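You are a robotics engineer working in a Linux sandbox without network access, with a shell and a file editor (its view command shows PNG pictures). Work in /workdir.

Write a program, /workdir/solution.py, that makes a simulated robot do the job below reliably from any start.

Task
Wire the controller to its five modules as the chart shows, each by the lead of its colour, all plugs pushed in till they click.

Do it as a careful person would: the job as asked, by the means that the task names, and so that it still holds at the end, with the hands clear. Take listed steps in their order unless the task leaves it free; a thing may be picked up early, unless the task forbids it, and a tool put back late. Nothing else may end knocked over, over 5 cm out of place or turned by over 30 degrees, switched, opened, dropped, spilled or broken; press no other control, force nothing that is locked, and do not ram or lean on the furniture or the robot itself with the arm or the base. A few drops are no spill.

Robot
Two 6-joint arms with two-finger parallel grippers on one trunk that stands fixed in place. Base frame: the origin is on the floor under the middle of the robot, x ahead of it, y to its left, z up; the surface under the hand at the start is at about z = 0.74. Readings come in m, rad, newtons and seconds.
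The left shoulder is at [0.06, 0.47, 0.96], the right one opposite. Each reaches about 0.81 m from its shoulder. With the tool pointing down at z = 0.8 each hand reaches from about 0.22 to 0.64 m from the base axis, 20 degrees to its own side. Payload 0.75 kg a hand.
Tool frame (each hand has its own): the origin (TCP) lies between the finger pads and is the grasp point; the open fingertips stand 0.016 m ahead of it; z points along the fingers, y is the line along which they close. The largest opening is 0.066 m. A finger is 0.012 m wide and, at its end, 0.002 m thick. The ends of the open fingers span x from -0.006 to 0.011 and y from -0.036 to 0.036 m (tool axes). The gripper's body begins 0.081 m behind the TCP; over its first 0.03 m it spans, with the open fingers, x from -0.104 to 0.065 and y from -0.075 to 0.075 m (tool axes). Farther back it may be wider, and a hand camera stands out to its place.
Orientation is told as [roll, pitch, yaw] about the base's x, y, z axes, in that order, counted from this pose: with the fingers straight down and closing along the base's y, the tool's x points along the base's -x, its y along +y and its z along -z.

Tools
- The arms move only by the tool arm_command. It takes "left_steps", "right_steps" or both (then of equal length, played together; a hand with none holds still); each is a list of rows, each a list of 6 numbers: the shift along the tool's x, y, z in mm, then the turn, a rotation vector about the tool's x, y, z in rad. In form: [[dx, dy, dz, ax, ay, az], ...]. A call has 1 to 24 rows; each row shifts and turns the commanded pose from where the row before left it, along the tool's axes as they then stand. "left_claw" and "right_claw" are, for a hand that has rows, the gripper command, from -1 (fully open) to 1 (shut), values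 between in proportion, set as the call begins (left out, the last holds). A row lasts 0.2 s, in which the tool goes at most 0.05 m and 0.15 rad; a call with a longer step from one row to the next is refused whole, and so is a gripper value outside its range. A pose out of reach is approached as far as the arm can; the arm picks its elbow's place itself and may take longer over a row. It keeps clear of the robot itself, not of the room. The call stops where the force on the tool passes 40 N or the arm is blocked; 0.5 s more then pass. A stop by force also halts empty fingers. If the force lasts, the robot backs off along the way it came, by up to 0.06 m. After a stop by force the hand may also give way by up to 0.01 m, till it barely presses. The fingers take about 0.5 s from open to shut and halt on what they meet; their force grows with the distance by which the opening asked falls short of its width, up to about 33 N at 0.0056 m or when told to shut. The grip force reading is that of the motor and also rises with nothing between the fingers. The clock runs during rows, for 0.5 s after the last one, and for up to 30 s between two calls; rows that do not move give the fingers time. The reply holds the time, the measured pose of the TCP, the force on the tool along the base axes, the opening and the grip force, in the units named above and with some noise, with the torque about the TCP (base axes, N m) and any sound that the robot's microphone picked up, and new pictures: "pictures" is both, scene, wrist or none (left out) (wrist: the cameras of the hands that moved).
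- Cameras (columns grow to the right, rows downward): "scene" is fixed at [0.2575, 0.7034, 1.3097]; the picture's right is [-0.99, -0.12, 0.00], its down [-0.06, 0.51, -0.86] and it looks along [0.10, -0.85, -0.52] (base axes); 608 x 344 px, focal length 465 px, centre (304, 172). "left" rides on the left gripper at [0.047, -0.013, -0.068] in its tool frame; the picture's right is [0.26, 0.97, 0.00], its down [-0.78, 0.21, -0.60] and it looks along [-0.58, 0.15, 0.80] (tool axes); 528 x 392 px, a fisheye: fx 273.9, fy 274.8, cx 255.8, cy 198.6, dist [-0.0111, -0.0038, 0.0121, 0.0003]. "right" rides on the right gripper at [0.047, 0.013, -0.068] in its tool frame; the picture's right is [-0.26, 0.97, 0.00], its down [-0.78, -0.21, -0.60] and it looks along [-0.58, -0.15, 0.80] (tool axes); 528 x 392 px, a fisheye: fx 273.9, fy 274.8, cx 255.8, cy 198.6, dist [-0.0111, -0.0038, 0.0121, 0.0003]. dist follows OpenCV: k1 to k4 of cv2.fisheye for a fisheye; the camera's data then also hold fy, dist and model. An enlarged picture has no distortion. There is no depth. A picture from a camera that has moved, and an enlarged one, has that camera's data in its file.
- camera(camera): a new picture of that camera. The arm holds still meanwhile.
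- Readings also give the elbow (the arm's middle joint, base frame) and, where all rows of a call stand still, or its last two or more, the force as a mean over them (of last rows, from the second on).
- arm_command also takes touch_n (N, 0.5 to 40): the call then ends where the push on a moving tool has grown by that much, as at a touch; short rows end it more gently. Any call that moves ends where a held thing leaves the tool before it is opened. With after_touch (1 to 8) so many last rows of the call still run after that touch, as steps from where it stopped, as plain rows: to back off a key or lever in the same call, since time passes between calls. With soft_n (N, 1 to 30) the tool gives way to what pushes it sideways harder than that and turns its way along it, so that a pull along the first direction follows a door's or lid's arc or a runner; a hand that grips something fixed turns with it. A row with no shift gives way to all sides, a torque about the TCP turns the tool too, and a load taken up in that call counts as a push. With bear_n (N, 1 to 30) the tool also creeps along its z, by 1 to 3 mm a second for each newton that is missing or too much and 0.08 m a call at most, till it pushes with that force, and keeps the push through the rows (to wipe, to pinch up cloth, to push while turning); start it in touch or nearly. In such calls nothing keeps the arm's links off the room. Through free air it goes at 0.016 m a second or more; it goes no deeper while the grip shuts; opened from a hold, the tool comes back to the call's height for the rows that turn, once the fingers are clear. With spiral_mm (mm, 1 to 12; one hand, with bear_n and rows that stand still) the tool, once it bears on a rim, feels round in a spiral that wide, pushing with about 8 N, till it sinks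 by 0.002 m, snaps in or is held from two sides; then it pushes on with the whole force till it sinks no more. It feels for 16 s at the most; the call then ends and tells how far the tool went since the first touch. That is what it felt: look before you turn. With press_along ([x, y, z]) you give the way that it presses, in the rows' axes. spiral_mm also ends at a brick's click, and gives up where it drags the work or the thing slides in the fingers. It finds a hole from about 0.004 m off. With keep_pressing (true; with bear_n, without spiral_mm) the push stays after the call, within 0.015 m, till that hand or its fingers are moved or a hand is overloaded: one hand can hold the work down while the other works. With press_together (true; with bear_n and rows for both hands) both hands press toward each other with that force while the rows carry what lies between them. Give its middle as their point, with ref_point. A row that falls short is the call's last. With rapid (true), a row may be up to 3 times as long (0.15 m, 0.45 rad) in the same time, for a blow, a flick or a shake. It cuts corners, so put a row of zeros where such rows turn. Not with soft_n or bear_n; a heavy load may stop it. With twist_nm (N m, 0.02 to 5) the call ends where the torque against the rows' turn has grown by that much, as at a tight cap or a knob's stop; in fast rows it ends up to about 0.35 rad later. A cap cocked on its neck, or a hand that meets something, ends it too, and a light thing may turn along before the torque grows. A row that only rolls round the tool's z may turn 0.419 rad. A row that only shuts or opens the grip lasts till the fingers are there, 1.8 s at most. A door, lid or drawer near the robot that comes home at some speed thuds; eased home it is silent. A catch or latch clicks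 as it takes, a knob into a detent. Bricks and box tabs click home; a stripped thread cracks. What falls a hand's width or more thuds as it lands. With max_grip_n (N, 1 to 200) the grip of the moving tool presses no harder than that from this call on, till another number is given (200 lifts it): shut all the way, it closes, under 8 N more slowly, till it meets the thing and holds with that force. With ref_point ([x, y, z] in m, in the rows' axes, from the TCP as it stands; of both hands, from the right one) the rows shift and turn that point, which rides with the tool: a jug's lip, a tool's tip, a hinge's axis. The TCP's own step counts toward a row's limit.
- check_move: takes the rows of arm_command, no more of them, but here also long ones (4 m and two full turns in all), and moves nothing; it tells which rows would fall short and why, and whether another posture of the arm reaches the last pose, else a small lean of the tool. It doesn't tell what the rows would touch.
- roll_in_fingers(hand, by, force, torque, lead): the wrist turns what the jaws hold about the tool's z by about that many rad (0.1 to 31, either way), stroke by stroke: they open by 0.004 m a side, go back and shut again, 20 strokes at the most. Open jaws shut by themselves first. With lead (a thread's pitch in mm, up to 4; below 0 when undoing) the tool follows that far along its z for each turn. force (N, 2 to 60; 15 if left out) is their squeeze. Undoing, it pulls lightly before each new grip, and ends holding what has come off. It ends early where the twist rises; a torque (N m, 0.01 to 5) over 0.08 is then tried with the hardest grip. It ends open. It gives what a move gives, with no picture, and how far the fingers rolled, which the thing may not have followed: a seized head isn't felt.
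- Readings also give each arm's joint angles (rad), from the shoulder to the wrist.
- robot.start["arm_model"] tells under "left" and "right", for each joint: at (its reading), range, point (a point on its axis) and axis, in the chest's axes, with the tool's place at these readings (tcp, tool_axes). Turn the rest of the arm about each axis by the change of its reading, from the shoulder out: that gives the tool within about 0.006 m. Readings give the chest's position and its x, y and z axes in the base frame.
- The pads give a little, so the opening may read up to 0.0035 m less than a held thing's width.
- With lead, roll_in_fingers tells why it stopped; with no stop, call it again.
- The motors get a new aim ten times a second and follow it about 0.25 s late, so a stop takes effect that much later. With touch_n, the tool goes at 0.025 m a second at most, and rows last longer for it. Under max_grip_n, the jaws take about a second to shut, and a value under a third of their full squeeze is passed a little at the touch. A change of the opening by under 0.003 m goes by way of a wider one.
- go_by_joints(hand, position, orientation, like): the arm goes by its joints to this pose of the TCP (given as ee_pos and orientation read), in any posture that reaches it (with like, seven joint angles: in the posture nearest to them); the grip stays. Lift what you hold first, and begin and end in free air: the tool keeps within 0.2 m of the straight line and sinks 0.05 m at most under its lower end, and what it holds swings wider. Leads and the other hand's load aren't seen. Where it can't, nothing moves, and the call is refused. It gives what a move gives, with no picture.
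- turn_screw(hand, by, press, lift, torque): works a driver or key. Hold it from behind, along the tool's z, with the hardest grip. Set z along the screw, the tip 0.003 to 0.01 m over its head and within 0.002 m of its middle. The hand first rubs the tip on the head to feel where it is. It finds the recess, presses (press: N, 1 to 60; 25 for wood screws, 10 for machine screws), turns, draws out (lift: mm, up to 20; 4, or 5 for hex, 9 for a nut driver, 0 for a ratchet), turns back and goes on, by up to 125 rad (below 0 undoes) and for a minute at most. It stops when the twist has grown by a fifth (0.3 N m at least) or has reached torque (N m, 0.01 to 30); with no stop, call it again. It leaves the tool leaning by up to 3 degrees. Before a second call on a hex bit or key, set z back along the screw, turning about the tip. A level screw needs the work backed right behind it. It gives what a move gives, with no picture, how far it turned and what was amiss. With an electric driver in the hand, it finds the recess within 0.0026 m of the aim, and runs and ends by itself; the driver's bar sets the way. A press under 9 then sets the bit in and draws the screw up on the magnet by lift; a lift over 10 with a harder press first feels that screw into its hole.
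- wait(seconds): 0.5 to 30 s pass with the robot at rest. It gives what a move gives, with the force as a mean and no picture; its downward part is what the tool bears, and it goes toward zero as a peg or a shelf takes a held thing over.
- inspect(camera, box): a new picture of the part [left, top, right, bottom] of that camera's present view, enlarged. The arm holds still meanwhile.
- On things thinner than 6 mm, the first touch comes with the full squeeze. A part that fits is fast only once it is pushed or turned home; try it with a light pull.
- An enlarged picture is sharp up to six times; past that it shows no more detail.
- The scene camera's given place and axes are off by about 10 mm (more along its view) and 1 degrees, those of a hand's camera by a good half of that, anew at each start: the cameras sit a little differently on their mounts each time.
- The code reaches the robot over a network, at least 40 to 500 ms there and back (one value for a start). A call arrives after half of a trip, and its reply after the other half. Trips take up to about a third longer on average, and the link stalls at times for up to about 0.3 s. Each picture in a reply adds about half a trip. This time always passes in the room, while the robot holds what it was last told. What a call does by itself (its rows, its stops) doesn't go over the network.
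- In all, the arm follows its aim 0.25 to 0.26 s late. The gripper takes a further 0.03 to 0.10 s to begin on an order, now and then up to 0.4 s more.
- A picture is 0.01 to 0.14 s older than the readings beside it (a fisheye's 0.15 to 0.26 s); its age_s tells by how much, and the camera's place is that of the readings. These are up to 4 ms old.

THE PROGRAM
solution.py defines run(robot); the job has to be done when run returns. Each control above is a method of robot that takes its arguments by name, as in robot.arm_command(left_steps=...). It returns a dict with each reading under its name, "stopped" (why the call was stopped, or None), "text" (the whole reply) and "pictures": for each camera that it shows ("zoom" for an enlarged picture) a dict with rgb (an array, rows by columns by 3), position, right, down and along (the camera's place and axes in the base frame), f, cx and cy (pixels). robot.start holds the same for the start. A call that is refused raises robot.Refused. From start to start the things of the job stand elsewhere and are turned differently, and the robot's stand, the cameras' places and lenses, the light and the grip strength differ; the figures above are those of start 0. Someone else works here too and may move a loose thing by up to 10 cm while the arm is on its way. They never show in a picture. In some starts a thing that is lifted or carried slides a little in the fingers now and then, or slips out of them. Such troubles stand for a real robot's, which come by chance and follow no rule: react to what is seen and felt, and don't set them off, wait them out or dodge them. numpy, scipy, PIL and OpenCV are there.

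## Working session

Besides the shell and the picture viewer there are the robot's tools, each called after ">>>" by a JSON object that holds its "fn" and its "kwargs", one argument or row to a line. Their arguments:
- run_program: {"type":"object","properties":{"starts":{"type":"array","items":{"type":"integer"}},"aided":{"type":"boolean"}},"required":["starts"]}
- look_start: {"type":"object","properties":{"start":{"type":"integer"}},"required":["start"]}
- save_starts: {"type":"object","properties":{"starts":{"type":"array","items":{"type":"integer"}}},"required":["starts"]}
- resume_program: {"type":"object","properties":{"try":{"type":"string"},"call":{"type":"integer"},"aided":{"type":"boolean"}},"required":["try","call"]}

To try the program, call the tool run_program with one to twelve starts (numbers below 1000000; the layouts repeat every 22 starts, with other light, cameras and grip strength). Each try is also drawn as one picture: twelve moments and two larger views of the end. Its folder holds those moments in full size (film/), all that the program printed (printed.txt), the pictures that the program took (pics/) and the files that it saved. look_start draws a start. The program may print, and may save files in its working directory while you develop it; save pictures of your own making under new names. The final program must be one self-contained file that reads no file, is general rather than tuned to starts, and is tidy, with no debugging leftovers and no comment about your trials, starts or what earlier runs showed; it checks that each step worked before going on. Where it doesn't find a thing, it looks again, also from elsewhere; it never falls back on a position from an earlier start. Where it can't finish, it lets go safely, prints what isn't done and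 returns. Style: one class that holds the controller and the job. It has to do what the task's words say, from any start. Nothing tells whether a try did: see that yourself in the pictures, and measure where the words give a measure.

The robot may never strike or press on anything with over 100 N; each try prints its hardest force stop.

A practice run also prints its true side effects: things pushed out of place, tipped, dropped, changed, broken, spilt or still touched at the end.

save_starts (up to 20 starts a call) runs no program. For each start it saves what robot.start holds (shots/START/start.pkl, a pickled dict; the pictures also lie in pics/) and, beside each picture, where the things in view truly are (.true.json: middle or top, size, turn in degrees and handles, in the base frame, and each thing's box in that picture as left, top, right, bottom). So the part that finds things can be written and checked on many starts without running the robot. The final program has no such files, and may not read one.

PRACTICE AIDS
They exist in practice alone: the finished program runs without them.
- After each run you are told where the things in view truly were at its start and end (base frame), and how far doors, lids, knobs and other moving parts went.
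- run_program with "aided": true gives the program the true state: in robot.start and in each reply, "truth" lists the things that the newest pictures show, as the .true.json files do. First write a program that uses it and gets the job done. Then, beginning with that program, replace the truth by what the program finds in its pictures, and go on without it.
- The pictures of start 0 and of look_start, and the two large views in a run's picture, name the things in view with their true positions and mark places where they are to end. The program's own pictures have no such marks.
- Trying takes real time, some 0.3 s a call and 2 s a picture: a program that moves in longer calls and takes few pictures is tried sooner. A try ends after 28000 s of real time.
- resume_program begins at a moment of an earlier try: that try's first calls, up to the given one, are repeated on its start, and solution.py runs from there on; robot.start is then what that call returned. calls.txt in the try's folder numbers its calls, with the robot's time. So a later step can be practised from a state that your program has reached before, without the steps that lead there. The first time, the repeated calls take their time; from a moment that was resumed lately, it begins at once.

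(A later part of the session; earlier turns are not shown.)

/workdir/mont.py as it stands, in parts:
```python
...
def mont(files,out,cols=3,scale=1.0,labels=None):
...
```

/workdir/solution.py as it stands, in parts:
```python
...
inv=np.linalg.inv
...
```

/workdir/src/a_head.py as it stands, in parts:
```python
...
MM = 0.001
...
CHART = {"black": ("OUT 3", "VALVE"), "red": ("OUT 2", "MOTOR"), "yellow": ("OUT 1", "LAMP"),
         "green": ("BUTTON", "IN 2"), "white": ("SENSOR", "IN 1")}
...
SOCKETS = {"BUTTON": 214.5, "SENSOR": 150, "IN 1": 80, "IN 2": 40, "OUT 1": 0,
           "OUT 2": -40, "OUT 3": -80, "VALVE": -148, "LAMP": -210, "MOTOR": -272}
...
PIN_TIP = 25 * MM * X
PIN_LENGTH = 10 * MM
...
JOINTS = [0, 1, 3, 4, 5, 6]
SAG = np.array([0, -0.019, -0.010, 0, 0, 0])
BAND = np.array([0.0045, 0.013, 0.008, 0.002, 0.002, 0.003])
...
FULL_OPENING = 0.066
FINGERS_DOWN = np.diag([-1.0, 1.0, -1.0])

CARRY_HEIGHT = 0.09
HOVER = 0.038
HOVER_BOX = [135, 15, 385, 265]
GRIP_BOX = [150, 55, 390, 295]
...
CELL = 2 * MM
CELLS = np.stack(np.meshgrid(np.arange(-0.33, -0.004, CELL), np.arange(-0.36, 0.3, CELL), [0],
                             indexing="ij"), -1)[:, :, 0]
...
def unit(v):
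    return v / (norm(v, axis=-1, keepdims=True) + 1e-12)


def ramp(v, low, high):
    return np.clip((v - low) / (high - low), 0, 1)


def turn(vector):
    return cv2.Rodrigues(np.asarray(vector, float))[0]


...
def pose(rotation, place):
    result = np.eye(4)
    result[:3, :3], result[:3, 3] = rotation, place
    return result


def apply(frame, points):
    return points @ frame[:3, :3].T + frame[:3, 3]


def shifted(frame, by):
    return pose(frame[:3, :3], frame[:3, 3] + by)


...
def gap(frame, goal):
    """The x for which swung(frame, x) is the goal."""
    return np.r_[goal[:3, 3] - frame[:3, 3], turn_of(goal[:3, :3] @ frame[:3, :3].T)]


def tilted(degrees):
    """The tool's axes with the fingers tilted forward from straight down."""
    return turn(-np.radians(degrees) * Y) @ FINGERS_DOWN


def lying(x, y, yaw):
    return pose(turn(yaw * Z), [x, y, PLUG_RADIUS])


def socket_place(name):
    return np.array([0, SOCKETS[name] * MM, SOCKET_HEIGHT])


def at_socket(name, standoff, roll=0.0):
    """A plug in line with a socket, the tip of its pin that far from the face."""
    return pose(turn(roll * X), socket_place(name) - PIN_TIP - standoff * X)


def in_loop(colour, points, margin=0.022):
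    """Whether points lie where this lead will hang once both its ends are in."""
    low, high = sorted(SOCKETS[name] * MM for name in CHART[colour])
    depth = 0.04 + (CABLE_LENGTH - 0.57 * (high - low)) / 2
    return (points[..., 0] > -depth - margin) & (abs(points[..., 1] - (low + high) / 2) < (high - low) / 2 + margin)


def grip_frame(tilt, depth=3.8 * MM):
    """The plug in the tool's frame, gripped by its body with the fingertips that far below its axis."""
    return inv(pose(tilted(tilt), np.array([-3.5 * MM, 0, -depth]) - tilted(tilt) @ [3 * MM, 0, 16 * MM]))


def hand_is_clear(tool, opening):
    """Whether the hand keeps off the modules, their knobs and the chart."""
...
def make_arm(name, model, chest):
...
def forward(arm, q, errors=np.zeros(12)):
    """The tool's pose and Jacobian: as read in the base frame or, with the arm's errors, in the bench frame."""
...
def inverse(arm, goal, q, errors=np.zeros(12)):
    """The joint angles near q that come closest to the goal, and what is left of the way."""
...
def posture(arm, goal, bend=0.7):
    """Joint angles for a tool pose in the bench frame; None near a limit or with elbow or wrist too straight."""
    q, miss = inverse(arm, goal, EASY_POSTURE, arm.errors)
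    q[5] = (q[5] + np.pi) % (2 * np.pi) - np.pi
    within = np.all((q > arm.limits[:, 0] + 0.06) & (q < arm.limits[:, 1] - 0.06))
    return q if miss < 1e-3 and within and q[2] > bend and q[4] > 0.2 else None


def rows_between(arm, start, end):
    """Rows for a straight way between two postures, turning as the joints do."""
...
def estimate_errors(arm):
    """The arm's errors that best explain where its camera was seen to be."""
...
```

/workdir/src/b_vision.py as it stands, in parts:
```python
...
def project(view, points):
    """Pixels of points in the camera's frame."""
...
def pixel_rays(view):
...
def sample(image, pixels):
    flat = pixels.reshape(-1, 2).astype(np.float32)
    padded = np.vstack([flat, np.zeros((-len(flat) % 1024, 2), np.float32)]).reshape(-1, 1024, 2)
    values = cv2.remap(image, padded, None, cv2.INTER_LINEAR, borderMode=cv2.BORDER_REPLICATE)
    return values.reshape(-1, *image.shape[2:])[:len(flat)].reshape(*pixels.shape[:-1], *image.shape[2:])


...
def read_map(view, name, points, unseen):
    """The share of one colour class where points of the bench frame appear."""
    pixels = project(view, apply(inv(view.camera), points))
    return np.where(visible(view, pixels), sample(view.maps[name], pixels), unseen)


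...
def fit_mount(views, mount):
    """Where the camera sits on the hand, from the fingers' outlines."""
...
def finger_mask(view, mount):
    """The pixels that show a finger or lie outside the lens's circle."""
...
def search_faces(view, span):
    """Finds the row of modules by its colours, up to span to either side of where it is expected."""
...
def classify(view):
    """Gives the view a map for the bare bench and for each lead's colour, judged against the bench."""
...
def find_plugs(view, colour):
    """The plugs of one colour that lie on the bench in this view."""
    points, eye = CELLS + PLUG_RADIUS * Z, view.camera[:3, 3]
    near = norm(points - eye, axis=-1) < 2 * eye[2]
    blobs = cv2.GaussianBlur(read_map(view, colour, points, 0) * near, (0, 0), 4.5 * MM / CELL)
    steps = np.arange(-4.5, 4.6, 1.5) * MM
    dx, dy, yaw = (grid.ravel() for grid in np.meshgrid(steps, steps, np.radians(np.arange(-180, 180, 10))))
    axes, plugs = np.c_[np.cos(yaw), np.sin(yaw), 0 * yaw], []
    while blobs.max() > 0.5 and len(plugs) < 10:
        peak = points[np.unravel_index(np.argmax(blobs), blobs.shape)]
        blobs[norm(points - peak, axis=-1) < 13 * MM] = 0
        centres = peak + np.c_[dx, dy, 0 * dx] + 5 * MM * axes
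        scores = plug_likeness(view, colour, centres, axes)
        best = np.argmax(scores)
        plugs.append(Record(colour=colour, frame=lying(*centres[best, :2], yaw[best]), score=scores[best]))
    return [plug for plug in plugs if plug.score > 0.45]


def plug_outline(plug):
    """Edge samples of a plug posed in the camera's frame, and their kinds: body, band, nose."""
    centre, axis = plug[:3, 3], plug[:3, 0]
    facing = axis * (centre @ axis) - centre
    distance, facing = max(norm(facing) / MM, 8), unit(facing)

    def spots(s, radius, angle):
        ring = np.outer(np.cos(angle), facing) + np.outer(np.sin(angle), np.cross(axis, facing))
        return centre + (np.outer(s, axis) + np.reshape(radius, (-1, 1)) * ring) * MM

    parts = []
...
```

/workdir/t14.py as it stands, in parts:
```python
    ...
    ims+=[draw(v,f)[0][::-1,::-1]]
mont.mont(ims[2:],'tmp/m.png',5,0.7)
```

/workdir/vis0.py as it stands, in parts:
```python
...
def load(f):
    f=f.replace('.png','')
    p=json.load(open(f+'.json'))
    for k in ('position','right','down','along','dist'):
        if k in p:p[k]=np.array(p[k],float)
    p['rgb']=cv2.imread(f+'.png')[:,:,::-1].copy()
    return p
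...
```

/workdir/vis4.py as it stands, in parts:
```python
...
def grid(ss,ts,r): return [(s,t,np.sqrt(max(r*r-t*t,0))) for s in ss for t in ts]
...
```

```bash
cd /workdir && python3 - <<'E'
import re
s=open('src/a_head.py').read()
s=s.replace('''CARRY_HEIGHT = 0.09
HOVER = 0.038
''','''STILL = [0] * 6
CARRY_HEIGHT = 0.09
HOVER = 0.038
GRIP_OPENING = 0.028
STATIONS = (0.19, 0.04, -0.11, -0.26)
# How far a plug may be from where it is expected (shifts and turns about its own axes).
ON_BENCH = (4 * MM, 4 * MM, 3 * MM, 1e-4, 0.02, 0.1)
IN_HAND = (4 * MM, 1 * MM, 3 * MM, 1e-4, 0.08, 0.015)
''')
open('src/a_head.py','w').write(s)
E
cat > src/c_job.py <<'E'


# ---------------------------------------------------------------- the job

class Wiring:
    """Drives the arms and works through the chart. A step that fails raises RuntimeError."""

    def __init__(self, robot):
        self.robot, start = robot, robot.start
        self.arms = [make_arm(name, start["arm_model"][name], np.array(start["chest position"]))
                     for name in ("left", "right")]
        self.seated, self.loose, self.room = set(), [], None
        self.heard, self.setbacks = Counter(), Counter()
        self.read(start)

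    # ---- moving

    def read(self, reply):
        for arm in self.arms:
            if f"{arm.name}_ee_pos" in reply:
                rotation = Rotation.from_euler("xyz", reply[f"{arm.name}_orientation"]).as_matrix() @ FINGERS_DOWN
                joints = np.array(reply[f"{arm.name}_joint angles"])[JOINTS]
                arm.q = inverse(arm, pose(rotation, reply[f"{arm.name}_ee_pos"]), joints)[0]
                arm.opening = reply[f"{arm.name}_opening"]
        self.heard.update(sound for sound in ("snap", "pop") if sound in str(reply.get("heard")))
        return reply

    def command(self, arm, rows, opening=None, **options):
        if opening is not None:
            options[f"{arm.name}_claw"] = 1 - 2 * opening / FULL_OPENING
        reply = self.read(self.robot.arm_command(**{f"{arm.name}_steps": rows}, **options))
        if "now the measured one" in (reply["stopped"] or ""):
            arm.slack = -SAG
        return reply

    def shift(self, arm, change, opening=None):
        """Changes the commanded joint angles and keeps track of how far they lead the true ones."""
        before, aim = arm.q, arm.q + SAG + arm.slack
        rows = rows_between(arm, aim, aim + change) + [STILL]
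        for first in range(0, len(rows), 24):
            stopped = self.command(arm, rows[first:first + 24], opening)["stopped"]
            if stopped:
                raise RuntimeError(stopped)
        moved = arm.q - before
        arm.slack = np.where(abs(moved) > 0.004, BAND * np.sign(moved), np.clip(arm.slack + change - moved, -BAND, BAND))

    def move(self, arm, goal, tolerance=None, opening=None):
        """Takes the tool to a pose in the bench frame; with a tolerance, corrects for sag and friction."""
        target, miss = inverse(arm, goal, arm.q, arm.errors)
        if miss > 3 * MM or np.any(np.clip(target, *arm.limits.T) != target):
            target = posture(arm, goal, bend=0.2)
        if target is None:
            raise RuntimeError("a pose is out of reach")
        for gain in (1, 0.8, 0.8, 0.8):
            error = target - arm.q
            needed = abs(error) * (norm(forward(arm, arm.q)[1][:3], axis=0) + 0.03) > 0.3 * (tolerance or 0)
            self.shift(arm, needed * (gain * error + BAND * np.sign(error) - arm.slack), opening)
            left = gap(self.tool(arm), goal)
            if not tolerance or (norm(left[:3]) < tolerance and norm(left[3:]) < 0.02):
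                break

    def tool(self, arm):
        return forward(arm, arm.q, arm.errors)[0]

    def rise(self, arm):
        tool = self.tool(arm)
        if tool[2, 3] < CARRY_HEIGHT - 0.02:
            self.move(arm, shifted(tool, (CARRY_HEIGHT - tool[2, 3]) * Z))

    def rest(self, arm):
        if not arm.resting:
            self.rise(arm)
            self.move(arm, pose(FINGERS_DOWN, arm.errors[9:] + [0.3, 0.38 * arm.side, 1.05]))
            arm.resting = True

    def travel(self, arm, goal, tolerance=None, opening=None):
        """Up, across and down to the goal, with the other arm out of the way."""
        for other in self.arms:
            if other is not arm:
                self.rest(other)
        arm.resting = False
        self.rise(arm)
        if goal[2, 3] < CARRY_HEIGHT - 0.02:
            self.move(arm, shifted(goal, (CARRY_HEIGHT - goal[2, 3]) * Z), opening=opening)
        self.move(arm, goal, tolerance, opening)

    def set_fingers(self, arm, opening):
        self.command(arm, [STILL] * 4, opening)

    # ---- looking

    def look(self, arm, box=None):
        reply = self.robot.inspect(camera=arm.name, box=box) if box else self.robot.camera(camera=arm.name)
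        picture = self.read(reply)["pictures"]["zoom" if box else arm.name]
        view = Record(rgb=picture["rgb"].astype(np.float32), f=picture["f"], fy=picture.get("fy", picture["f"]),
                      cx=picture["cx"], cy=picture["cy"], dist=picture.get("dist"), opening=arm.opening,
                      balance=arm.balance, camera=self.tool(arm) @ arm.mount)
        view.rays = pixel_rays(view)
        view.hidden = finger_mask(view, arm.mount)
        return view

    def learn(self, arm, fit):
        """Improves the arm's model with a sighting of the modules, if that is a clear one."""
        if fit.hits < 60 or fit.share < 0.7:
            return False
        arm.sightings = arm.sightings[-19:] + [(arm.q, fit.camera, fit.covariance)]
        arm.errors = estimate_errors(arm)
        return True

    def calibrate(self, arm):
        """Finds the camera's place on the hand, then the hand's place before the modules."""
        fits = []
        for x, y in ((0.3, 0.12), (0.34, 0.04), (0.3, 0.2)):
            self.travel(arm, pose(FINGERS_DOWN, arm.errors[9:] + [x, y * arm.side, 0.92]), opening=FULL_OPENING)
            views = [self.look(arm, [110, 10, 430, 330])]
            self.set_fingers(arm, FULL_OPENING / 2)
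            views.append(self.look(arm, [150, 50, 390, 290]))
            for view in views:
                view.hidden[:] = 0
            fits.append(fit_mount(views, arm.mount))
            if fits[-1].share > 0.75:
                break
        arm.mount = max(fits, key=lambda fit: fit.hits).mount
        for x, y, z in ((0.33, 0.08, 0.88), (0.36, 0, 0.86), (0.3, 0.15, 0.9), (0.36, 0.12, 0.92)):
            place = arm.errors[9:] + [x, y + 0.03 * (arm.side - 1), z]
            self.travel(arm, pose(tilted(35), place), opening=FULL_OPENING)
            fit = search_faces(self.look(arm), 0.16)
            if fit.hits > 110 and fit.share > 0.8 and self.learn(arm, fit):
                return
        raise RuntimeError("the modules were not found")

    def survey(self):
        """Looks along the whole bench for the loose plugs and for free room."""
        found, bare, nearest = [], np.zeros(CELLS.shape[:2]), np.full(CELLS.shape[:2], np.inf)
        for y in STATIONS[::-1] if self.arms[0].resting else STATIONS:
            arm = self.arms[int(y < self.arms[0].errors[10])]
            self.travel(arm, pose(tilted(-3), [-0.21, y, 0.2]), opening=FULL_OPENING)
            view = self.look(arm)
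            fit = fit_faces(view, view.camera, (8 * MM, 0.03), (12, 10, 8, 6, 4, 3))
            if self.learn(arm, fit):
                view.camera = fit.camera
            classify(view)
            arm.balance = view.bench / view.bench.mean()
            found += [plug for colour in CHART for plug in find_plugs(view, colour)]
            seen = read_map(view, "bench", CELLS + 2 * MM * Z, -1)
            distance = np.where(seen < 0, np.inf, norm(CELLS - view.camera[:3, 3], axis=-1))
            bare, nearest = np.where(distance < nearest, seen, bare), np.minimum(distance, nearest)
        self.room = cv2.distanceTransform((bare > 0.4).astype(np.uint8), cv2.DIST_L2, 3) * CELL
        self.loose = []
        for plug in sorted(found, key=lambda plug: -plug.score):
            same = [other for other in self.loose if other.colour == plug.colour]
            if len(same) < len(self.open_sockets(plug.colour)) and all(
                    norm(gap(plug.frame, other.frame)[:3]) > 0.016 for other in same):
                self.loose.append(plug)

    def open_sockets(self, colour):
        return [name for name in CHART[colour] if name not in self.seated]

    def in_hand(self, arm, view, colour, held):
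        """The held plug's pose in the tool's frame."""
        tool = view.camera @ inv(arm.mount)
        fits = [fit_plug(view, tool @ held @ pose(np.eye(3), slide * MM * X), colour, IN_HAND) for slide in (0, -4, 4)]
        best = max(fits, key=lambda fit: fit.hits)
        if arm.opening < 0.009 or best.hits < 10:
            raise RuntimeError("the plug is not in the hand")
        return inv(tool) @ best.frame

    # ---- handling a plug

    def pick(self, arm, plug, tilt):
        """Grips a plug by its body and lifts it; gives its pose in the tool's frame."""
        frame, grip = plug.frame, grip_frame(tilt)
        self.travel(arm, shifted(frame, HOVER * Z) @ inv(grip), opening=GRIP_OPENING)
        for _ in range(3):
            view = self.look(arm, HOVER_BOX)
            classify(view)
            found = [other.frame for other in find_plugs(view, plug.colour)]
            if not found:
                raise RuntimeError("the plug is not where it was seen")
            seen = min(found, key=lambda other: norm(gap(other, frame) * [1, 1, 0, 0, 0, 0.02]))
            off, frame = gap(frame, seen), levelled(fit_plug(view, seen, plug.colour, ON_BENCH).frame)
            if norm(off[:2]) < 0.015 and abs(off[5]) < 0.4:
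                break
            self.approach(arm, frame, grip, HOVER)
        self.approach(arm, frame, grip, 13 * MM, 2 * MM)
        fit = fit_plug(self.look(arm, GRIP_BOX), frame, plug.colour, ON_BENCH)
        if fit.hits < 15:
            raise RuntimeError("the plug is not where it was seen")
        self.approach(arm, levelled(fit.frame), grip, 0, 1.5 * MM)
        held = inv(self.tool(arm)) @ levelled(fit.frame)
        self.set_fingers(arm, 0)
        if not 0.011 < arm.opening < 0.0155:
            raise RuntimeError("the fingers did not close on the plug alone")
        self.rise(arm)
        held[1, 3] = 0
        held[:3, :3] = grip[:3, :3]
        return self.in_hand(arm, self.look(arm, GRIP_BOX), plug.colour, held)

    def approach(self, arm, frame, grip, height, tolerance=None):
        if not self.can_hold(arm, frame, grip):
            raise RuntimeError("the plug is out of reach")
        self.move(arm, shifted(frame, height * Z) @ inv(grip), tolerance)

    def lay_down(self, arm, held, spot):
        """Comes down along the plug's own line, so that the cable trails behind it."""
        self.travel(arm, shifted(spot, 0.07 * Z - 0.04 * spot[:3, 0]) @ inv(held))
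        self.move(arm, shifted(spot, 1.5 * MM * Z) @ inv(held), 3 * MM)
        self.let_go(arm)

    def let_go(self, arm):
        self.set_fingers(arm, GRIP_OPENING)
        self.rise(arm)

    def insert(self, arm, colour, name, held):
        """Lines the plug up by sight and pushes it in till it clicks."""
        roll = self.roll_for(arm, name, held)
        if roll is None:
            raise RuntimeError("the socket is out of reach with this grip")
        self.travel(arm, at_socket(name, 28 * MM, roll) @ inv(held))
        for _ in range(3):
            held = self.line_up(arm, colour, name, held, roll)
            snaps = self.heard["snap"]
            ahead = self.tool(arm)[:3, :3].T @ X
            self.command(arm, [STILL] * 3, bear_n=15, spiral_mm=5, press_along=ahead.tolist())
            if self.heard["snap"] > snaps:
                self.seated.add(name)
                self.set_fingers(arm, GRIP_OPENING)
                self.move(arm, shifted(self.tool(arm), turn(roll * X) @ [-6 * MM, 0, 0.05]))
                return
            self.move(arm, shifted(self.tool(arm), -0.025 * X))
        raise RuntimeError("the plug did not click")

    def line_up(self, arm, colour, name, held, roll):
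        goal = at_socket(name, 6 * MM, roll)
        for _ in range(6):
            view = self.look(arm, GRIP_BOX)
            held = self.in_hand(arm, view, colour, held)
            fit = fit_faces(view, view.camera, (3 * MM, 0.012), (10, 8, 6, 4, 3))
            plug = fit.camera @ inv(arm.mount) @ held
            off = apply(goal, PIN_TIP) - apply(plug, PIN_TIP)
            if abs(off[0]) < 4 * MM and norm(off[1:]) < 1.2 * MM and plug[0, 0] > np.cos(0.06):
                break
            self.move(arm, view.camera @ inv(fit.camera) @ goal @ inv(held), 1 * MM)
        return held

    # ---- planning

    def can_hold(self, arm, frame, grip):
        tool = frame @ inv(grip)
        return hand_is_clear(tool, GRIP_OPENING) and all(
            posture(arm, shifted(tool, height * Z)) is not None for height in (0, CARRY_HEIGHT - tool[2, 3]))

    def roll_for(self, arm, name, grip):
        """The least lean to the arm's own side with which it reaches a socket, if any."""
        rolls = np.radians([0, -12, -24]) * arm.side
        return next((roll for roll in rolls if self.can_hold(arm, at_socket(name, -PIN_LENGTH, roll), grip)), None)

    def grips(self, plug, tilts):
        arms = sorted(self.arms, key=lambda arm: arm.side * (arm.errors[10] - plug.frame[1, 3]))
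        return [(arm, tilt) for tilt in tilts for arm in arms if self.can_hold(arm, plug.frame, grip_frame(tilt))]

    def free_spot(self, plug, arm, grip, name, takers):
        """Where to lay a plug on its way to a socket: roomy, clear of the leads before it, and in reach."""
        x, y, yaw = (grid.ravel() for grid in np.meshgrid(
            np.arange(-0.26, -0.06, 0.01), np.arange(-0.3, 0.25, 0.01), np.radians(np.arange(-90, 91, 15))))
        centres, axes = np.c_[x, y, 0 * x], np.c_[np.cos(yaw), np.sin(yaw), 0 * x]
        points = centres[:, None] + np.array([-0.02, -0.01, 0, 0.01, 0.02])[:, None] * axes[:, None]
        room = sample(self.room, (points[..., 1::-1] - CELLS[0, 0, 1::-1]) / CELL).min(1)
        trail = unit(centres - apply(plug.frame, -0.12 * X))
        cost = (abs(y - SOCKETS[name] * MM) * 0.3 + norm(centres - plug.frame[:3, 3], axis=1) * 0.3
                + 0.15 * ramp(room, 0.022, 0.004) + 0.08 * (1 - (trail * axes).sum(1)) + 0.01 * abs(yaw)
                + 2 * np.maximum(-0.31 - (x - 0.1 * axes[:, 0]), 0))
        for colour in itertools.takewhile(lambda colour: colour != plug.colour, CHART):
            if self.open_sockets(colour):
                cost += in_loop(colour, centres, 0.035)
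        for other in set(CHART[plug.colour]) & self.seated:
            cost += norm(centres - socket_place(other), axis=1) > 0.26
        cost += np.min([abs(y - arm.errors[10]) * (one.side * (y - arm.errors[10]) < -0.1) for one in takers], 0)
        cost += arm.side * (y - arm.errors[10]) < -0.1
        for best in np.argsort(cost)[:400]:
            spot = lying(x[best], y[best], yaw[best])
            if self.can_hold(arm, spot, grip) and any(
                    self.can_hold(taker, shifted(spot, 0.02 * -taker.side * Y), grip_frame(20)) for taker in takers):
                return spot
        raise RuntimeError("there is no room for the plug")

    def next_plug(self):
        """The plug to handle now, its socket, and whether it only has to get out of the way."""
        for colour in CHART:
            sockets = sorted(self.open_sockets(colour), key=SOCKETS.get)
            plugs = sorted((plug for plug in self.loose if plug.colour == colour), key=lambda plug: plug.frame[1, 3])
            if not plugs:
                continue
            for other in sorted(self.loose, key=lambda plug: -plug.frame[1, 3]):
                if other.colour != colour and in_loop(colour, other.frame[:3, 3]):
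                    return other, self.open_sockets(other.colour)[0], True
            lead = 0 if np.mean([plug.frame[1, 3] for plug in plugs]) > np.mean([SOCKETS[s] for s in sockets]) * MM else -1
            return plugs[lead], sockets[lead], False
        raise RuntimeError("no loose plug was found")

    def handle(self, plug, name, in_the_way):
        takers = [arm for arm in self.arms if self.roll_for(arm, name, grip_frame(20)) is not None]
        direct = [way for way in self.grips(plug, (20, 28, 16, 36)) if any(way[0] is arm for arm in takers)]
        if direct and not in_the_way:
            arm, tilt = direct[0]
            self.insert(arm, plug.colour, name, self.pick(arm, plug, tilt))
            return
        ways = self.grips(plug, (20, 10, 30, 0, -15, -30))
        if not ways:
            raise RuntimeError("the plug is out of reach")
        arm, tilt = ways[0]
        spot = self.free_spot(plug, arm, grip_frame(tilt), name, self.arms if in_the_way else takers)
        self.lay_down(arm, self.pick(arm, plug, tilt), spot)

    def recover(self, reason):
        """Lays down what a hand still holds, and lifts the hands."""
        for arm in self.arms:
            if not arm.resting:
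                tool = self.tool(arm)
                if 0.009 < arm.opening < 0.022 and tool[2, 3] > 0.025:
                    self.move(arm, shifted(tool, (min(tool[0, 3], -0.11) - tool[0, 3]) * X))
                    self.move(arm, shifted(self.tool(arm), (0.018 - self.tool(arm)[2, 3]) * Z))
                self.let_go(arm)

    def work(self):
        for arm in self.arms:
            self.calibrate(arm)
        for _ in range(24):
            if len(self.seated) == len(SOCKETS):
                break
            try:
                self.survey()
                self.handle(*self.next_plug())
            except RuntimeError as reason:
                self.recover(reason)
        for arm in self.arms:
            self.rest(arm)


def run(robot):
    Wiring(robot).work()
E
python3 - <<'E'
s=open('/workdir/src/a_head.py').read()
s=s.replace('''def socket_place(name):''','''def levelled(frame):
    return pose(turn(np.arctan2(frame[1, 0], frame[0, 0]) * Z), frame[:3, 3])


def socket_place(name):''')
open('/workdir/src/a_head.py','w').write(s)
E
cat > src/dev.py <<'E'


# ================================================================ development wrapper
import pickle, time, traceback, os
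np.set_printoptions(precision=1, suppress=True, linewidth=170)
LOG = None
LAST = Record(view=None, n=0, calls=0, t=0)
def say(*x):
    print(f'[{LAST.calls} {LAST.t:.0f}s v{LAST.n}]', *x, file=LOG, flush=True)
def brief(frame):
    return f'({frame[0,3]*1000:.0f},{frame[1,3]*1000:.0f},{frame[2,3]*1000:.0f} yaw {np.degrees(np.arctan2(frame[1,0],frame[0,0])):.0f})'
_fit_plug, _fit_faces = fit_plug, fit_faces
def fit_plug(view, frame, colour, spread):
    f = _fit_plug(view, frame, colour, spread)
    view.notes.append(('plug', f.frame, f.hits, f.on_edge, view.camera.copy(), colour))
    return f
def fit_faces(view, camera, spread, reaches):
    f = _fit_faces(view, camera, spread, reaches)
    view.notes.append(('faces', f.camera, f.hits, f.on_edge, f.share, dict(f.holes)))
    return f
class Dev(Wiring):
    views = []
    def read(self, reply):
        if 'pictures' in reply and reply is not self.robot.start or reply is not self.robot.start: LAST.calls += 1
        LAST.t = reply.get('time_s', LAST.t)
        if reply.get('heard'): say('HEARD', reply['heard'])
        if reply.get('stopped'): say('STOP', reply['stopped'][:110], [l for l in reply['text'].split('\n') if 'went' in l])
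        if reply.get('truth'): self.truth = reply['truth']
        return super().read(reply)
    def look(self, arm, box=None):
        v = super().look(arm, box); v.notes = []; LAST.n += 1
        v.tag = f'{LAST.n} {arm.name[0]} {traceback.extract_stack()[-2].name}'; v.q = arm.q; v.mount = arm.mount; v.hand = arm.name; v.errors = arm.errors; v.call = LAST.calls
        v.truth = getattr(self, 'truth', None)
        self.slim(); self.views.append(v)
        return v
    def slim(self):
        for k, v in enumerate(self.views[:-3]):
            if hasattr(v, 'rays'):
                d = dict(v.__dict__); d['rgb'] = v.rgb.astype(np.uint8)
                for key in ('rays', 'maps', 'hidden'): d.pop(key, None)
                self.views[k] = Record(**d)
    def move(self, arm, goal, tolerance=None, opening=None):
        c = LAST.calls
        super().move(arm, goal, tolerance, opening)
        left = gap(self.tool(arm), goal)
        if tolerance and norm(left[:3]) > tolerance: say('   move off', left[:3] * 1000, 'tries', LAST.calls - c)
    def learn(self, arm, fit):
        before = gap(self.tool(arm) @ arm.mount, fit.camera)
        ok = super().learn(arm, fit)
        if not ok or norm(before[:3]) > 0.005: say('   learn', arm.name, ok, fit.hits, round(fit.share, 2), before[:3] * 1000, np.degrees(before[3:]))
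        return ok
    def survey(self):
        super().survey()
        say('SURVEY', ' '.join(f'{p.colour[0]}{brief(p.frame)}{p.score:.2f}' for p in sorted(self.loose, key=lambda p: p.colour)))
        self.views[-1].room = self.room; self.views[-1].loose = self.loose
    def handle(self, plug, name, *a):
        say('HANDLE', plug.colour, brief(plug.frame), name, *a)
        super().handle(plug, name, *a)
    def pick(self, arm, plug, *a):
        say('  pick', arm.name, *a)
        return super().pick(arm, plug, *a)
    def approach(self, arm, frame, grip, height, *a):
        say('   approach', brief(frame), height, [n[2] for n in self.views[-1].notes])
        return super().approach(arm, frame, grip, height, *a)
    def set_fingers(self, arm, opening):
        super().set_fingers(arm, opening)
        if opening == 0: say('   closed', arm.opening)
    def in_hand(self, arm, view, colour, held):
        try:
            h = super().in_hand(arm, view, colour, held)
        except RuntimeError:
            say('   in hand failed', [n[2] for n in view.notes], arm.opening); raise
        say('   held', h[:3, 3] * 1000, 'tilt', round(np.degrees(np.arcsin(h[2, 0])), 1), [n[2] for n in view.notes])
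        view.held = h
        return h
    def line_up(self, arm, colour, name, held, roll):
        n = LAST.n
        h = super().line_up(arm, colour, name, held, roll)
        for v in self.views[n - LAST.n:]:
            f = v.notes[-1]
            say('   line', v.tag, 'tip', (apply(f[1] @ inv(arm.mount) @ v.held, PIN_TIP) - socket_place(name)) * 1000, 'corr', gap(v.camera, f[1])[:3] * 1000, f[2], round(f[4], 2), f[5].get(name), 'roll', round(np.degrees(roll)))
        return h
    def lay_down(self, arm, held, spot):
        say('  lay', brief(spot)); super().lay_down(arm, held, spot)
    def recover(self, reason):
        say('SETBACK', reason); super().recover(reason)
def run(robot):
    global LOG
    LOG = open('log.txt', 'w'); t = time.time(); job = Dev(robot)
    try:
        job.work()
    except Exception:
        say(traceback.format_exc()); print(traceback.format_exc()[-400:])
    say('END', sorted(job.seated), dict(job.heard), f'{time.time()-t:.0f}s real, {time.process_time():.0f}s cpu')
    print('seated', len(job.seated), dict(job.heard), f'{time.time()-t:.0f}s')
    job.views += [None] * 3; job.slim()
    pickle.dump((job.views[:-3], job.arms), open('views.pkl', 'wb'))
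E
cat > build.sh <<'E'
#!/bin/sh
cd /workdir
if [ "$1" = final ]; then cat src/a_head.py src/b_vision.py src/c_job.py > solution.py
else cat src/a_head.py src/b_vision.py src/c_job.py src/dev.py > solution.py; fi
cat src/a_head.py src/b_vision.py src/c_job.py > core.py
python3 -c "import solution"
E
sh build.sh && python3 - <<'E'
# offline check of the rewritten vision on saved pictures
import pickle,time,numpy as np
from core import *
L=pickle.load(open('tmp/located.pkl','rb'));errs=[];t=time.time()
for p in L[::6]:
    v=Record(rgb=p['rgb'].astype(np.float32),f=p['f'],fy=p.get('fy',p['f']),cx=p['cx'],cy=p['cy'],dist=p.get('dist'),opening=p['opening'],camera=p['T'])
    v.rays=pixel_rays(v);v.hidden=finger_mask(v,p['M']);classify(v);v.balance=v.bench/v.bench.mean()
    f=fit_faces(v,v.camera,(8*MM,0.03),(12,10,8,6,4,3))
    out=[]
    for c in CHART:
        for g in find_plugs(v,c):
            e=min([(inv(g.frame)@np.r_[ce,1])[:2] for n,ce,yaw in p['truth'] if n==c],key=norm)
            out.append(f'{c[0]}{g.score:.2f}:{e[0]*1000:.0f},{e[1]*1000:.0f}')
    print(f.hits,round(f.share,2),v.balance.round(2),' '.join(out))
print((time.time()-t)/25)
E
```

```text
238 1.0 [0.82 1.01 1.17] b0.90:1,-2 b0.89:1,-1 b0.79:10,-2 b0.61:-7,-2 b0.53:-8,-3 b0.82:12,-1 b0.58:33,58 b0.53:-9,93 b0.53:35,49 b0.52:64,116 r1.00:-0,-1 r1.00:-1,0 r0.93:5,-1 r0.85:10,-1 r0.75:-6,1 r0.52:-11,1 y0.99:-0,1 y0.99:0,2 y0.87:9,4 y0.90:8,3 y0.56:-10,0 y0.53:-11,-0 y0.69:20,9 g1.00:-1,0 g1.00:-1,-1 g0.87:7,1 g0.88:8,1 g0.56:-11,-1 g0.61:-12,1 w0.67:-10,-2
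191 1.0 [0.84 1.02 1.14] b0.56:-6,223 b0.67:186,-81 b0.56:33,273 b0.55:-9,238 b0.52:33,253 b0.57:-292,-55 b0.57:-239,438 b0.53:335,20 b0.64:42,372 b0.65:-337,-138 r0.99:0,-1 r0.94:6,-3 r0.91:8,-3 r0.51:-11,1 r0.70:-28,-3 r0.78:1,-6 y1.00:-3,-0 y1.00:-2,-1 y0.88:5,1 y0.90:4,1 y0.69:19,6 y0.56:-12,-3 g0.99:1,0 g0.98:2,-0 g0.92:7,-1 g0.92:8,-1 g0.52:-10,1 g0.46:-13,-1 w0.82:-1,-1 w0.70:-4,4 w0.74:7,-1 w0.68:-16,-6 w0.67:-13,5
206 1.0 [0.77 1.02 1.21] b0.83:-17,3 b0.65:465,191 b0.53:-69,241 b0.59:145,-125 b0.54:16,210 b0.53:-133,256 b0.53:239,188 b0.53:53,230 b0.64:482,188 b0.54:215,158 r0.95:-0,-1 r0.99:-0,-1 r0.92:6,-2 r0.88:10,-1 r0.56:-9,1 r0.46:-12,3 y0.98:-2,-1 y0.97:0,-0 y0.92:6,-1 y0.58:-9,1 y0.91:7,2 y0.55:-10,-0 g1.00:-0,1 g1.00:0,0 g0.88:8,1 g0.92:7,2 g0.48:-11,-2 g0.45:-13,-1 w0.85:-2,2 w0.94:-3,1 w0.75:-12,2 w0.73:-8,4 w0.73:8,-2 w0.83:5,2 w0.50:-38,-2 w0.65:21,-8
218 1.0 [0.81 1.01 1.18] b0.66:-286,433 b0.68:88,-498 b0.76:421,287 b0.67:2,-3 b0.83:1,-1 b0.81:482,88 b0.67:499,91 b0.69:486,113 b0.61:495,-26 b0.66:505,59 r1.00:-1,0 r1.00:-1,0 r0.87:7,1 r0.87:7,1 r0.66:-9,-1 r0.62:-9,-1 y1.00:-1,1 y1.00:-0,1 y0.75:11,2 y0.77:10,2 y0.63:-83,19 y0.68:51,-36 y0.85:-7,5 y0.66:-55,-13 y0.78:-7,4 y0.64:-46,-6 g0.99:1,0 g1.00:0,1 g0.80:8,4 g0.80:9,3 w0.94:-1,1 w0.93:-2,2 w0.77:8,3 w0.71:-10,2 w0.68:9,-0 w0.71:-10,1
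133 1.0 [0.89 1.02 1.09] b0.61:539,221 b0.59:520,185 b0.60:-305,493 b0.62:-274,472 b0.65:488,315 b0.53:537,-199 b0.54:532,-110 b0.59:192,-536 b0.60:-195,510 b0.56:84,-562 r1.00:1,-0 r1.00:-0,-0 r0.82:10,-2 r0.84:9,-2 r0.61:-9,-0 r0.60:-10,-0 y0.99:-1,-0 y0.99:0,-1 y0.91:5,2 y0.91:6,2 y0.46:-12,-1 g1.00:0,-1 g1.00:-1,-2 g0.83:8,-2 g0.81:10,2 g0.68:-8,0 w0.84:-1,2 w0.93:-1,2 w0.74:6,-2 w0.80:7,2 w0.60:-12,2 w0.59:-12,3
75 1.0 [0.83 1.02 1.15] b0.63:-366,425 b0.64:194,-558 b0.74:-208,517 b0.69:-280,477 b0.59:-464,370 b0.66:183,-543 b0.53:-355,431 b0.59:73,-541 b0.62:-377,419 b0.54:-300,498 r0.99:-0,-0 r1.00:0,-0 r0.89:6,-1 r0.85:10,-0 r0.62:-8,0 r0.58:-10,-0 y0.99:-1,2 y0.99:0,-0 y0.88:6,1 y0.84:8,2 y0.65:-7,-1 g0.82:-4,0 g1.00:-3,1 g0.70:9,-2 g0.60:6,1 g0.68:-9,-0
217 1.0 [0.81 1.   1.19] b0.56:5,145 b0.64:-204,-53 b0.53:5,166 b0.59:210,156 b0.81:6,-0 b0.52:98,256 b0.56:5,185 b0.54:106,276 b0.66:-216,-18 b0.58:5,137 r0.97:0,1 r0.99:-0,-0 r0.91:10,-0 r0.91:9,-2 r0.51:-10,-1 r0.47:-12,-1 y0.86:1,1 y0.78:-3,3 y0.75:-24,8 g1.00:0,0 g1.00:-0,0 g0.87:9,3 g0.90:8,2 g0.55:-10,-1 g0.48:-12,-1 g0.68:21,8 g0.69:20,8 g0.53:-48,-9 g0.55:-69,5 w0.94:-0,2 w0.99:-1,1 w0.85:5,1 w0.87:6,1 w0.51:-13,1
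167 1.0 [0.84 1.01 1.15] b0.88:-1,-1 b0.83:-0,-0 b0.77:8,-1 b0.69:7,-1 b0.58:-9,-0 b0.61:-10,-1 r0.96:-0,1 r0.87:2,-0 r0.88:6,1 r0.83:8,2 r0.52:-11,-1 r0.55:-11,1 y0.99:2,3 y0.98:1,1 y0.94:3,1 y0.92:6,4 y0.52:-10,3 y0.74:-28,3 y0.70:19,-7 g0.79:-2,0 g0.92:-1,1 g0.63:8,-2 g0.64:-9,-0 g0.61:-21,3 w0.83:-4,-0 w0.96:-1,1 w0.66:-17,1 w0.78:9,2 w0.74:-10,1 w0.60:-12,-1
137 0.98 [0.78 1.01 1.21] b0.68:160,-85 b0.57:42,204 b0.54:-106,206 b0.52:-73,223 b0.53:159,186 b0.52:129,233 b0.54:135,250 r1.00:1,-0 r0.92:6,2 r0.54:-9,-1 g0.72:-2,2
1 0.33 [0.78 1.01 1.21] w0.98:2,-0 w0.57:-8,1 w0.73:11,1
106 0.92 [0.8  1.03 1.17] b0.61:244,-79 b0.50:240,-123 b0.46:287,-21 b0.50:-284,123 b0.47:-295,125 b0.49:314,100
134 0.98 [0.85 1.02 1.12] b0.49:7,-7 b0.55:41,155 b0.59:-234,0 b0.53:145,107 b0.53:-50,-186 b0.53:65,193 r0.92:2,0 r1.00:-1,-1 r0.87:7,0 r0.92:8,-0 r0.45:-12,-1 r0.55:-11,-1 w0.47:-6,-1
206 1.0 [0.84 1.01 1.14] b0.71:-2,-1 b0.48:3,-7 b0.70:-152,469 b0.70:495,65 b0.62:-138,472 b0.62:-227,-439 b0.60:-132,474 b0.57:-16,7 b0.58:-248,-430 b0.60:-261,-424 r1.00:-0,1 r1.00:0,0 r0.94:5,0 r0.71:-7,-0 r0.87:9,1 y1.00:-0,2 y1.00:0,1 y0.79:8,2 y0.77:12,3 y0.68:-6,-3 y0.84:-5,-1 y0.65:-8,6 y0.59:-48,5 g1.00:-0,2 g1.00:1,1 g0.80:11,4 g0.85:8,2 g0.81:-6,0 w0.92:1,2 w0.81:5,2 w0.74:408,9 w0.80:9,1 w0.55:-10,2 w0.76:11,1 w0.74:402,9
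0 0.0 [0.84 1.02 1.15] g1.00:-3,2 g0.87:3,3
110 1.0 [0.81 0.99 1.2 ] r0.95:0,1 r1.00:0,0 r0.86:6,3 r0.92:5,0 r0.54:-11,0 w0.87:-1,0 w1.00:1,-1 w0.84:6,1 w0.86:9,0 w0.52:-11,1
190 1.0 [0.83 1.   1.17] b0.59:508,139 b0.56:464,242 b0.58:507,64 b0.47:526,-56 b0.47:349,-388 b0.49:523,36 b0.58:472,229 b0.46:457,-248 b0.46:-59,84 r0.95:-2,-1 r0.88:-2,1 r0.70:7,-1 r0.60:-21,-2 r0.56:-11,0 y1.00:-1,-1 y1.00:-1,1 y0.84:8,1 y0.88:7,1 y0.69:-9,-1 y0.61:-10,-1 g1.00:-0,-1 g1.00:-1,1 g0.92:5,-1 g0.88:9,-2 g0.56:-9,1 w0.89:-0,2 w0.93:-2,3 w0.77:6,-3 w0.80:6,3 w0.60:-11,3 w0.55:-11,3
2 1.0 [0.83 1.   1.18] g1.00:1,3 g0.56:-10,1 g0.85:10,-0
209 1.0 [0.78 0.99 1.23] b0.50:-194,114 b0.48:39,204 b0.49:-184,151 b0.64:170,-87 b0.48:116,237 b0.49:250,-35 b0.58:-291,-12 r0.83:-2,-2 r0.54:8,1 g1.00:1,1 g0.98:1,0 g0.86:8,2 g0.91:8,-0 g0.53:-10,-0 g0.48:-13,1 w0.79:1,-0 w0.99:0,1 w0.64:-21,-4 w0.59:-9,-0 w0.82:9,0 w0.65:-9,1
235 1.0 [0.87 1.01 1.12] b0.66:271,337 b0.72:261,336 b0.88:2,-2 b0.65:60,-416 b0.52:412,139 b0.62:379,186 b0.64:-18,-421 b0.83:-2,-1 b0.66:370,155 b0.61:-6,-1 r0.99:-0,-1 r1.00:-0,-0 r0.91:6,-1 r0.91:6,-0 r0.48:-13,-1 r0.46:-13,-2 y0.97:2,1 y0.97:1,1 y0.92:7,1 y0.89:8,-1 y0.54:-9,0 y0.47:-10,1 g1.00:-2,-1 g1.00:-1,-1 g0.90:4,-2 g0.77:9,-0
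140 1.0 [0.88 1.01 1.12] b0.77:9,-1 b0.62:6,-44 b0.49:17,50 b0.63:1,-1 b0.48:-52,40 b0.46:-70,44 b0.63:17,-7 r0.66:-19,5 r1.00:0,-0 r0.92:8,0 r0.47:-11,-2 r0.60:-25,5
20 1.0 [0.89 1.01 1.1 ] r1.00:1,0 r0.92:6,-1 y0.87:1,-0 y0.85:5,-1
122 1.0 [0.84 1.01 1.15] b0.93:2,-1 b0.88:-1,-0 b0.90:6,-1 b0.92:2,-1 b0.53:-11,-1 b0.56:9,42 b0.54:18,49 b0.61:-16,-0 b0.58:50,64 b0.55:36,58 r0.98:0,1 r0.91:1,-0 r0.88:8,3 r0.89:6,2 r0.61:-9,-1 r0.51:-12,1 r0.67:21,9 r0.59:-58,-1 y0.95:6,3 y0.78:-32,6 w0.60:-10,1
184 1.0 [0.88 1.03 1.1 ] b0.56:540,-52 b0.55:-160,524 b0.49:492,240 b0.58:34,-540 b0.53:525,-150 b0.53:-166,524 b0.48:-32,91 b0.57:-80,-534 b0.45:-13,-88 r0.98:1,-1 r0.93:0,0 r0.89:7,-2 r0.84:9,-2 r0.60:-10,0 r0.48:-11,2 y1.00:-2,-1 y1.00:-1,-1 y0.80:10,2 y0.82:8,1 y0.65:-9,-1 g1.00:-2,-0 g1.00:-1,-0 g0.86:7,2 g0.84:8,-2 g0.57:-10,-1 w0.77:1,-2 w0.82:-2,4 w0.70:6,-2 w0.73:6,-2 w0.55:-14,7 w0.54:-12,4
0 0.0 [0.86 1.05 1.1 ] g1.00:2,-2 g0.75:-1,-1 g0.58:-8,-1 g0.85:10,-2 g0.50:-7,-1 g0.59:-30,5
188 0.99 [0.84 1.02 1.14] b0.55:203,158 b0.50:41,264 b0.53:9,230 b0.52:136,266 b0.53:40,280 b0.56:88,305 b0.63:181,121 r0.94:0,-1 r1.00:2,-0 r0.56:-7,2 r0.83:11,-2 r0.89:9,-2 r0.52:-10,0 w0.89:0,2 w0.60:-15,-0 w0.69:-11,1 w0.71:8,2
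0.29893070220947265
```

```bash
cd /workdir && python3 - <<'E'
s=open('src/b_vision.py').read()
s=s.replace('''        plugs.append(Record(colour=colour, frame=lying(*centres[best, :2], yaw[best]), score=scores[best]))
    return [plug for plug in plugs if plug.score > 0.45]
''','''        plugs.append(Record(colour=colour, frame=lying(*centres[best, :2], yaw[best]), score=scores[best]))
        tries += 1
    return distinct([plug for plug in plugs if plug.score > 0.45])


def distinct(plugs):
    """The plugs from best to worst, less those that overlap a better one."""
    kept, body = [], np.outer([-20, -10, 0, 10], X * MM)
    for plug in sorted(plugs, key=lambda plug: -plug.score):
        if all(norm(apply(plug.frame, body)[:, None] - apply(other.frame, body), axis=-1).min() > 10 * MM
               for other in kept):
            kept.append(plug)
    return kept
''').replace("        tries += 1\n","").replace("len(plugs) < 10","len(plugs) < 24")
open('src/b_vision.py','w').write(s)
E
sh build.sh; cat > t20.py <<'E'
import pickle,time,numpy as np,mont
from core import *
L=pickle.load(open('tmp/located.pkl','rb'));t=time.time();good=[];bad=[];V=[]
for i,p in enumerate(L):
    v=Record(rgb=p['rgb'].astype(np.float32),f=p['f'],fy=p.get('fy',p['f']),cx=p['cx'],cy=p['cy'],dist=p.get('dist'),opening=p['opening'],camera=p['T'])
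    v.rays=pixel_rays(v);v.hidden=finger_mask(v,p['M']);classify(v);v.balance=v.bench/v.bench.mean()
    for c in CHART:
        for g in find_plugs(v,c):
            e=min([(inv(g.frame)@np.r_[ce,1])[:2] for n,ce,yaw in p['truth'] if n==c],key=norm)
            f=fit_plug(v,g.frame,c,ON_BENCH)
            (good if norm(e)<0.009 else bad).append((g.score,c,i,f.hits,f.share,g.frame,e))
print((time.time()-t)/len(L))
for c in CHART:
    print(c,'good',np.percentile([g[0] for g in good if g[1]==c],[0,3,10,50]).round(2),np.percentile([g[3] for g in good if g[1]==c],[0,3,10,50]),len([g for g in good if g[1]==c]),'bad',[(round(float(b[0]),2),int(b[3])) for b in sorted(bad,key=lambda b:-b[0]) if b[1]==c][:10])
def crop(i,c,lab):
    p=L[i];v=Record(f=p['f'],fy=p.get('fy',p['f']),cx=p['cx'],cy=p['cy'],dist=p.get('dist'));uv=project(v,apply(inv(p['T']),c));k=p['f']/np.linalg.norm(c-p['T'][:3,3])*0.05
    im=cv2.resize(cv2.getRectSubPix(p['rgb'],(int(2*k),int(2*k)),tuple(uv)),(200,200))[:,:,::-1].copy();cv2.putText(im,lab,(2,190),0,0.4,(0,255,255));return im
bad.sort(key=lambda b:-b[0]);good.sort(key=lambda b:b[0])
mont.mont([crop(b[2],b[5][:3,3],f'{b[1]} {b[2]} {b[0]:.2f} h{b[3]} {b[5][0,3]*1000:.0f},{b[5][1,3]*1000:.0f}') for b in bad[:24]+good[:8]],'tmp/m.png',8)
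E
python3 t20.py
```

```text
0.6598908551534017
black good [0.48 0.57 0.7  0.88] [12.   16.64 32.4  44.  ] 95 bad [(0.86, 16), (0.84, 22), (0.83, 29), (0.81, 27), (0.8, 18), (0.78, 10), (0.77, 20), (0.76, 28), (0.76, 19), (0.76, 7)]
red good [0.46 0.78 0.87 1.  ] [ 5.   30.28 36.6  48.  ] 177 bad [(0.83, 21), (0.81, 12), (0.8, 15), (0.78, 15), (0.75, 13), (0.71, 11), (0.67, 19), (0.66, 14), (0.64, 14), (0.63, 23)]
yellow good [0.48 0.65 0.75 0.98] [20.  26.  35.9 46.5] 120 bad [(0.91, 27), (0.87, 23), (0.77, 15), (0.69, 8), (0.69, 16), (0.68, 13), (0.67, 11), (0.67, 10), (0.62, 7), (0.59, 4)]
green good [0.46 0.68 0.8  0.99] [14.   27.75 41.   52.  ] 146 bad [(0.74, 10), (0.71, 10), (0.68, 16), (0.58, 13), (0.56, 5), (0.55, 8), (0.55, 5), (0.55, 4), (0.54, 4), (0.48, 14)]
white good [0.47 0.61 0.75 0.94] [ 8.   26.35 34.5  48.  ] 146 bad [(0.8, 16), (0.77, 18), (0.75, 14), (0.74, 25), (0.67, 15), (0.67, 25), (0.66, 8), (0.65, 13), (0.63, 10), (0.63, 10)]
```

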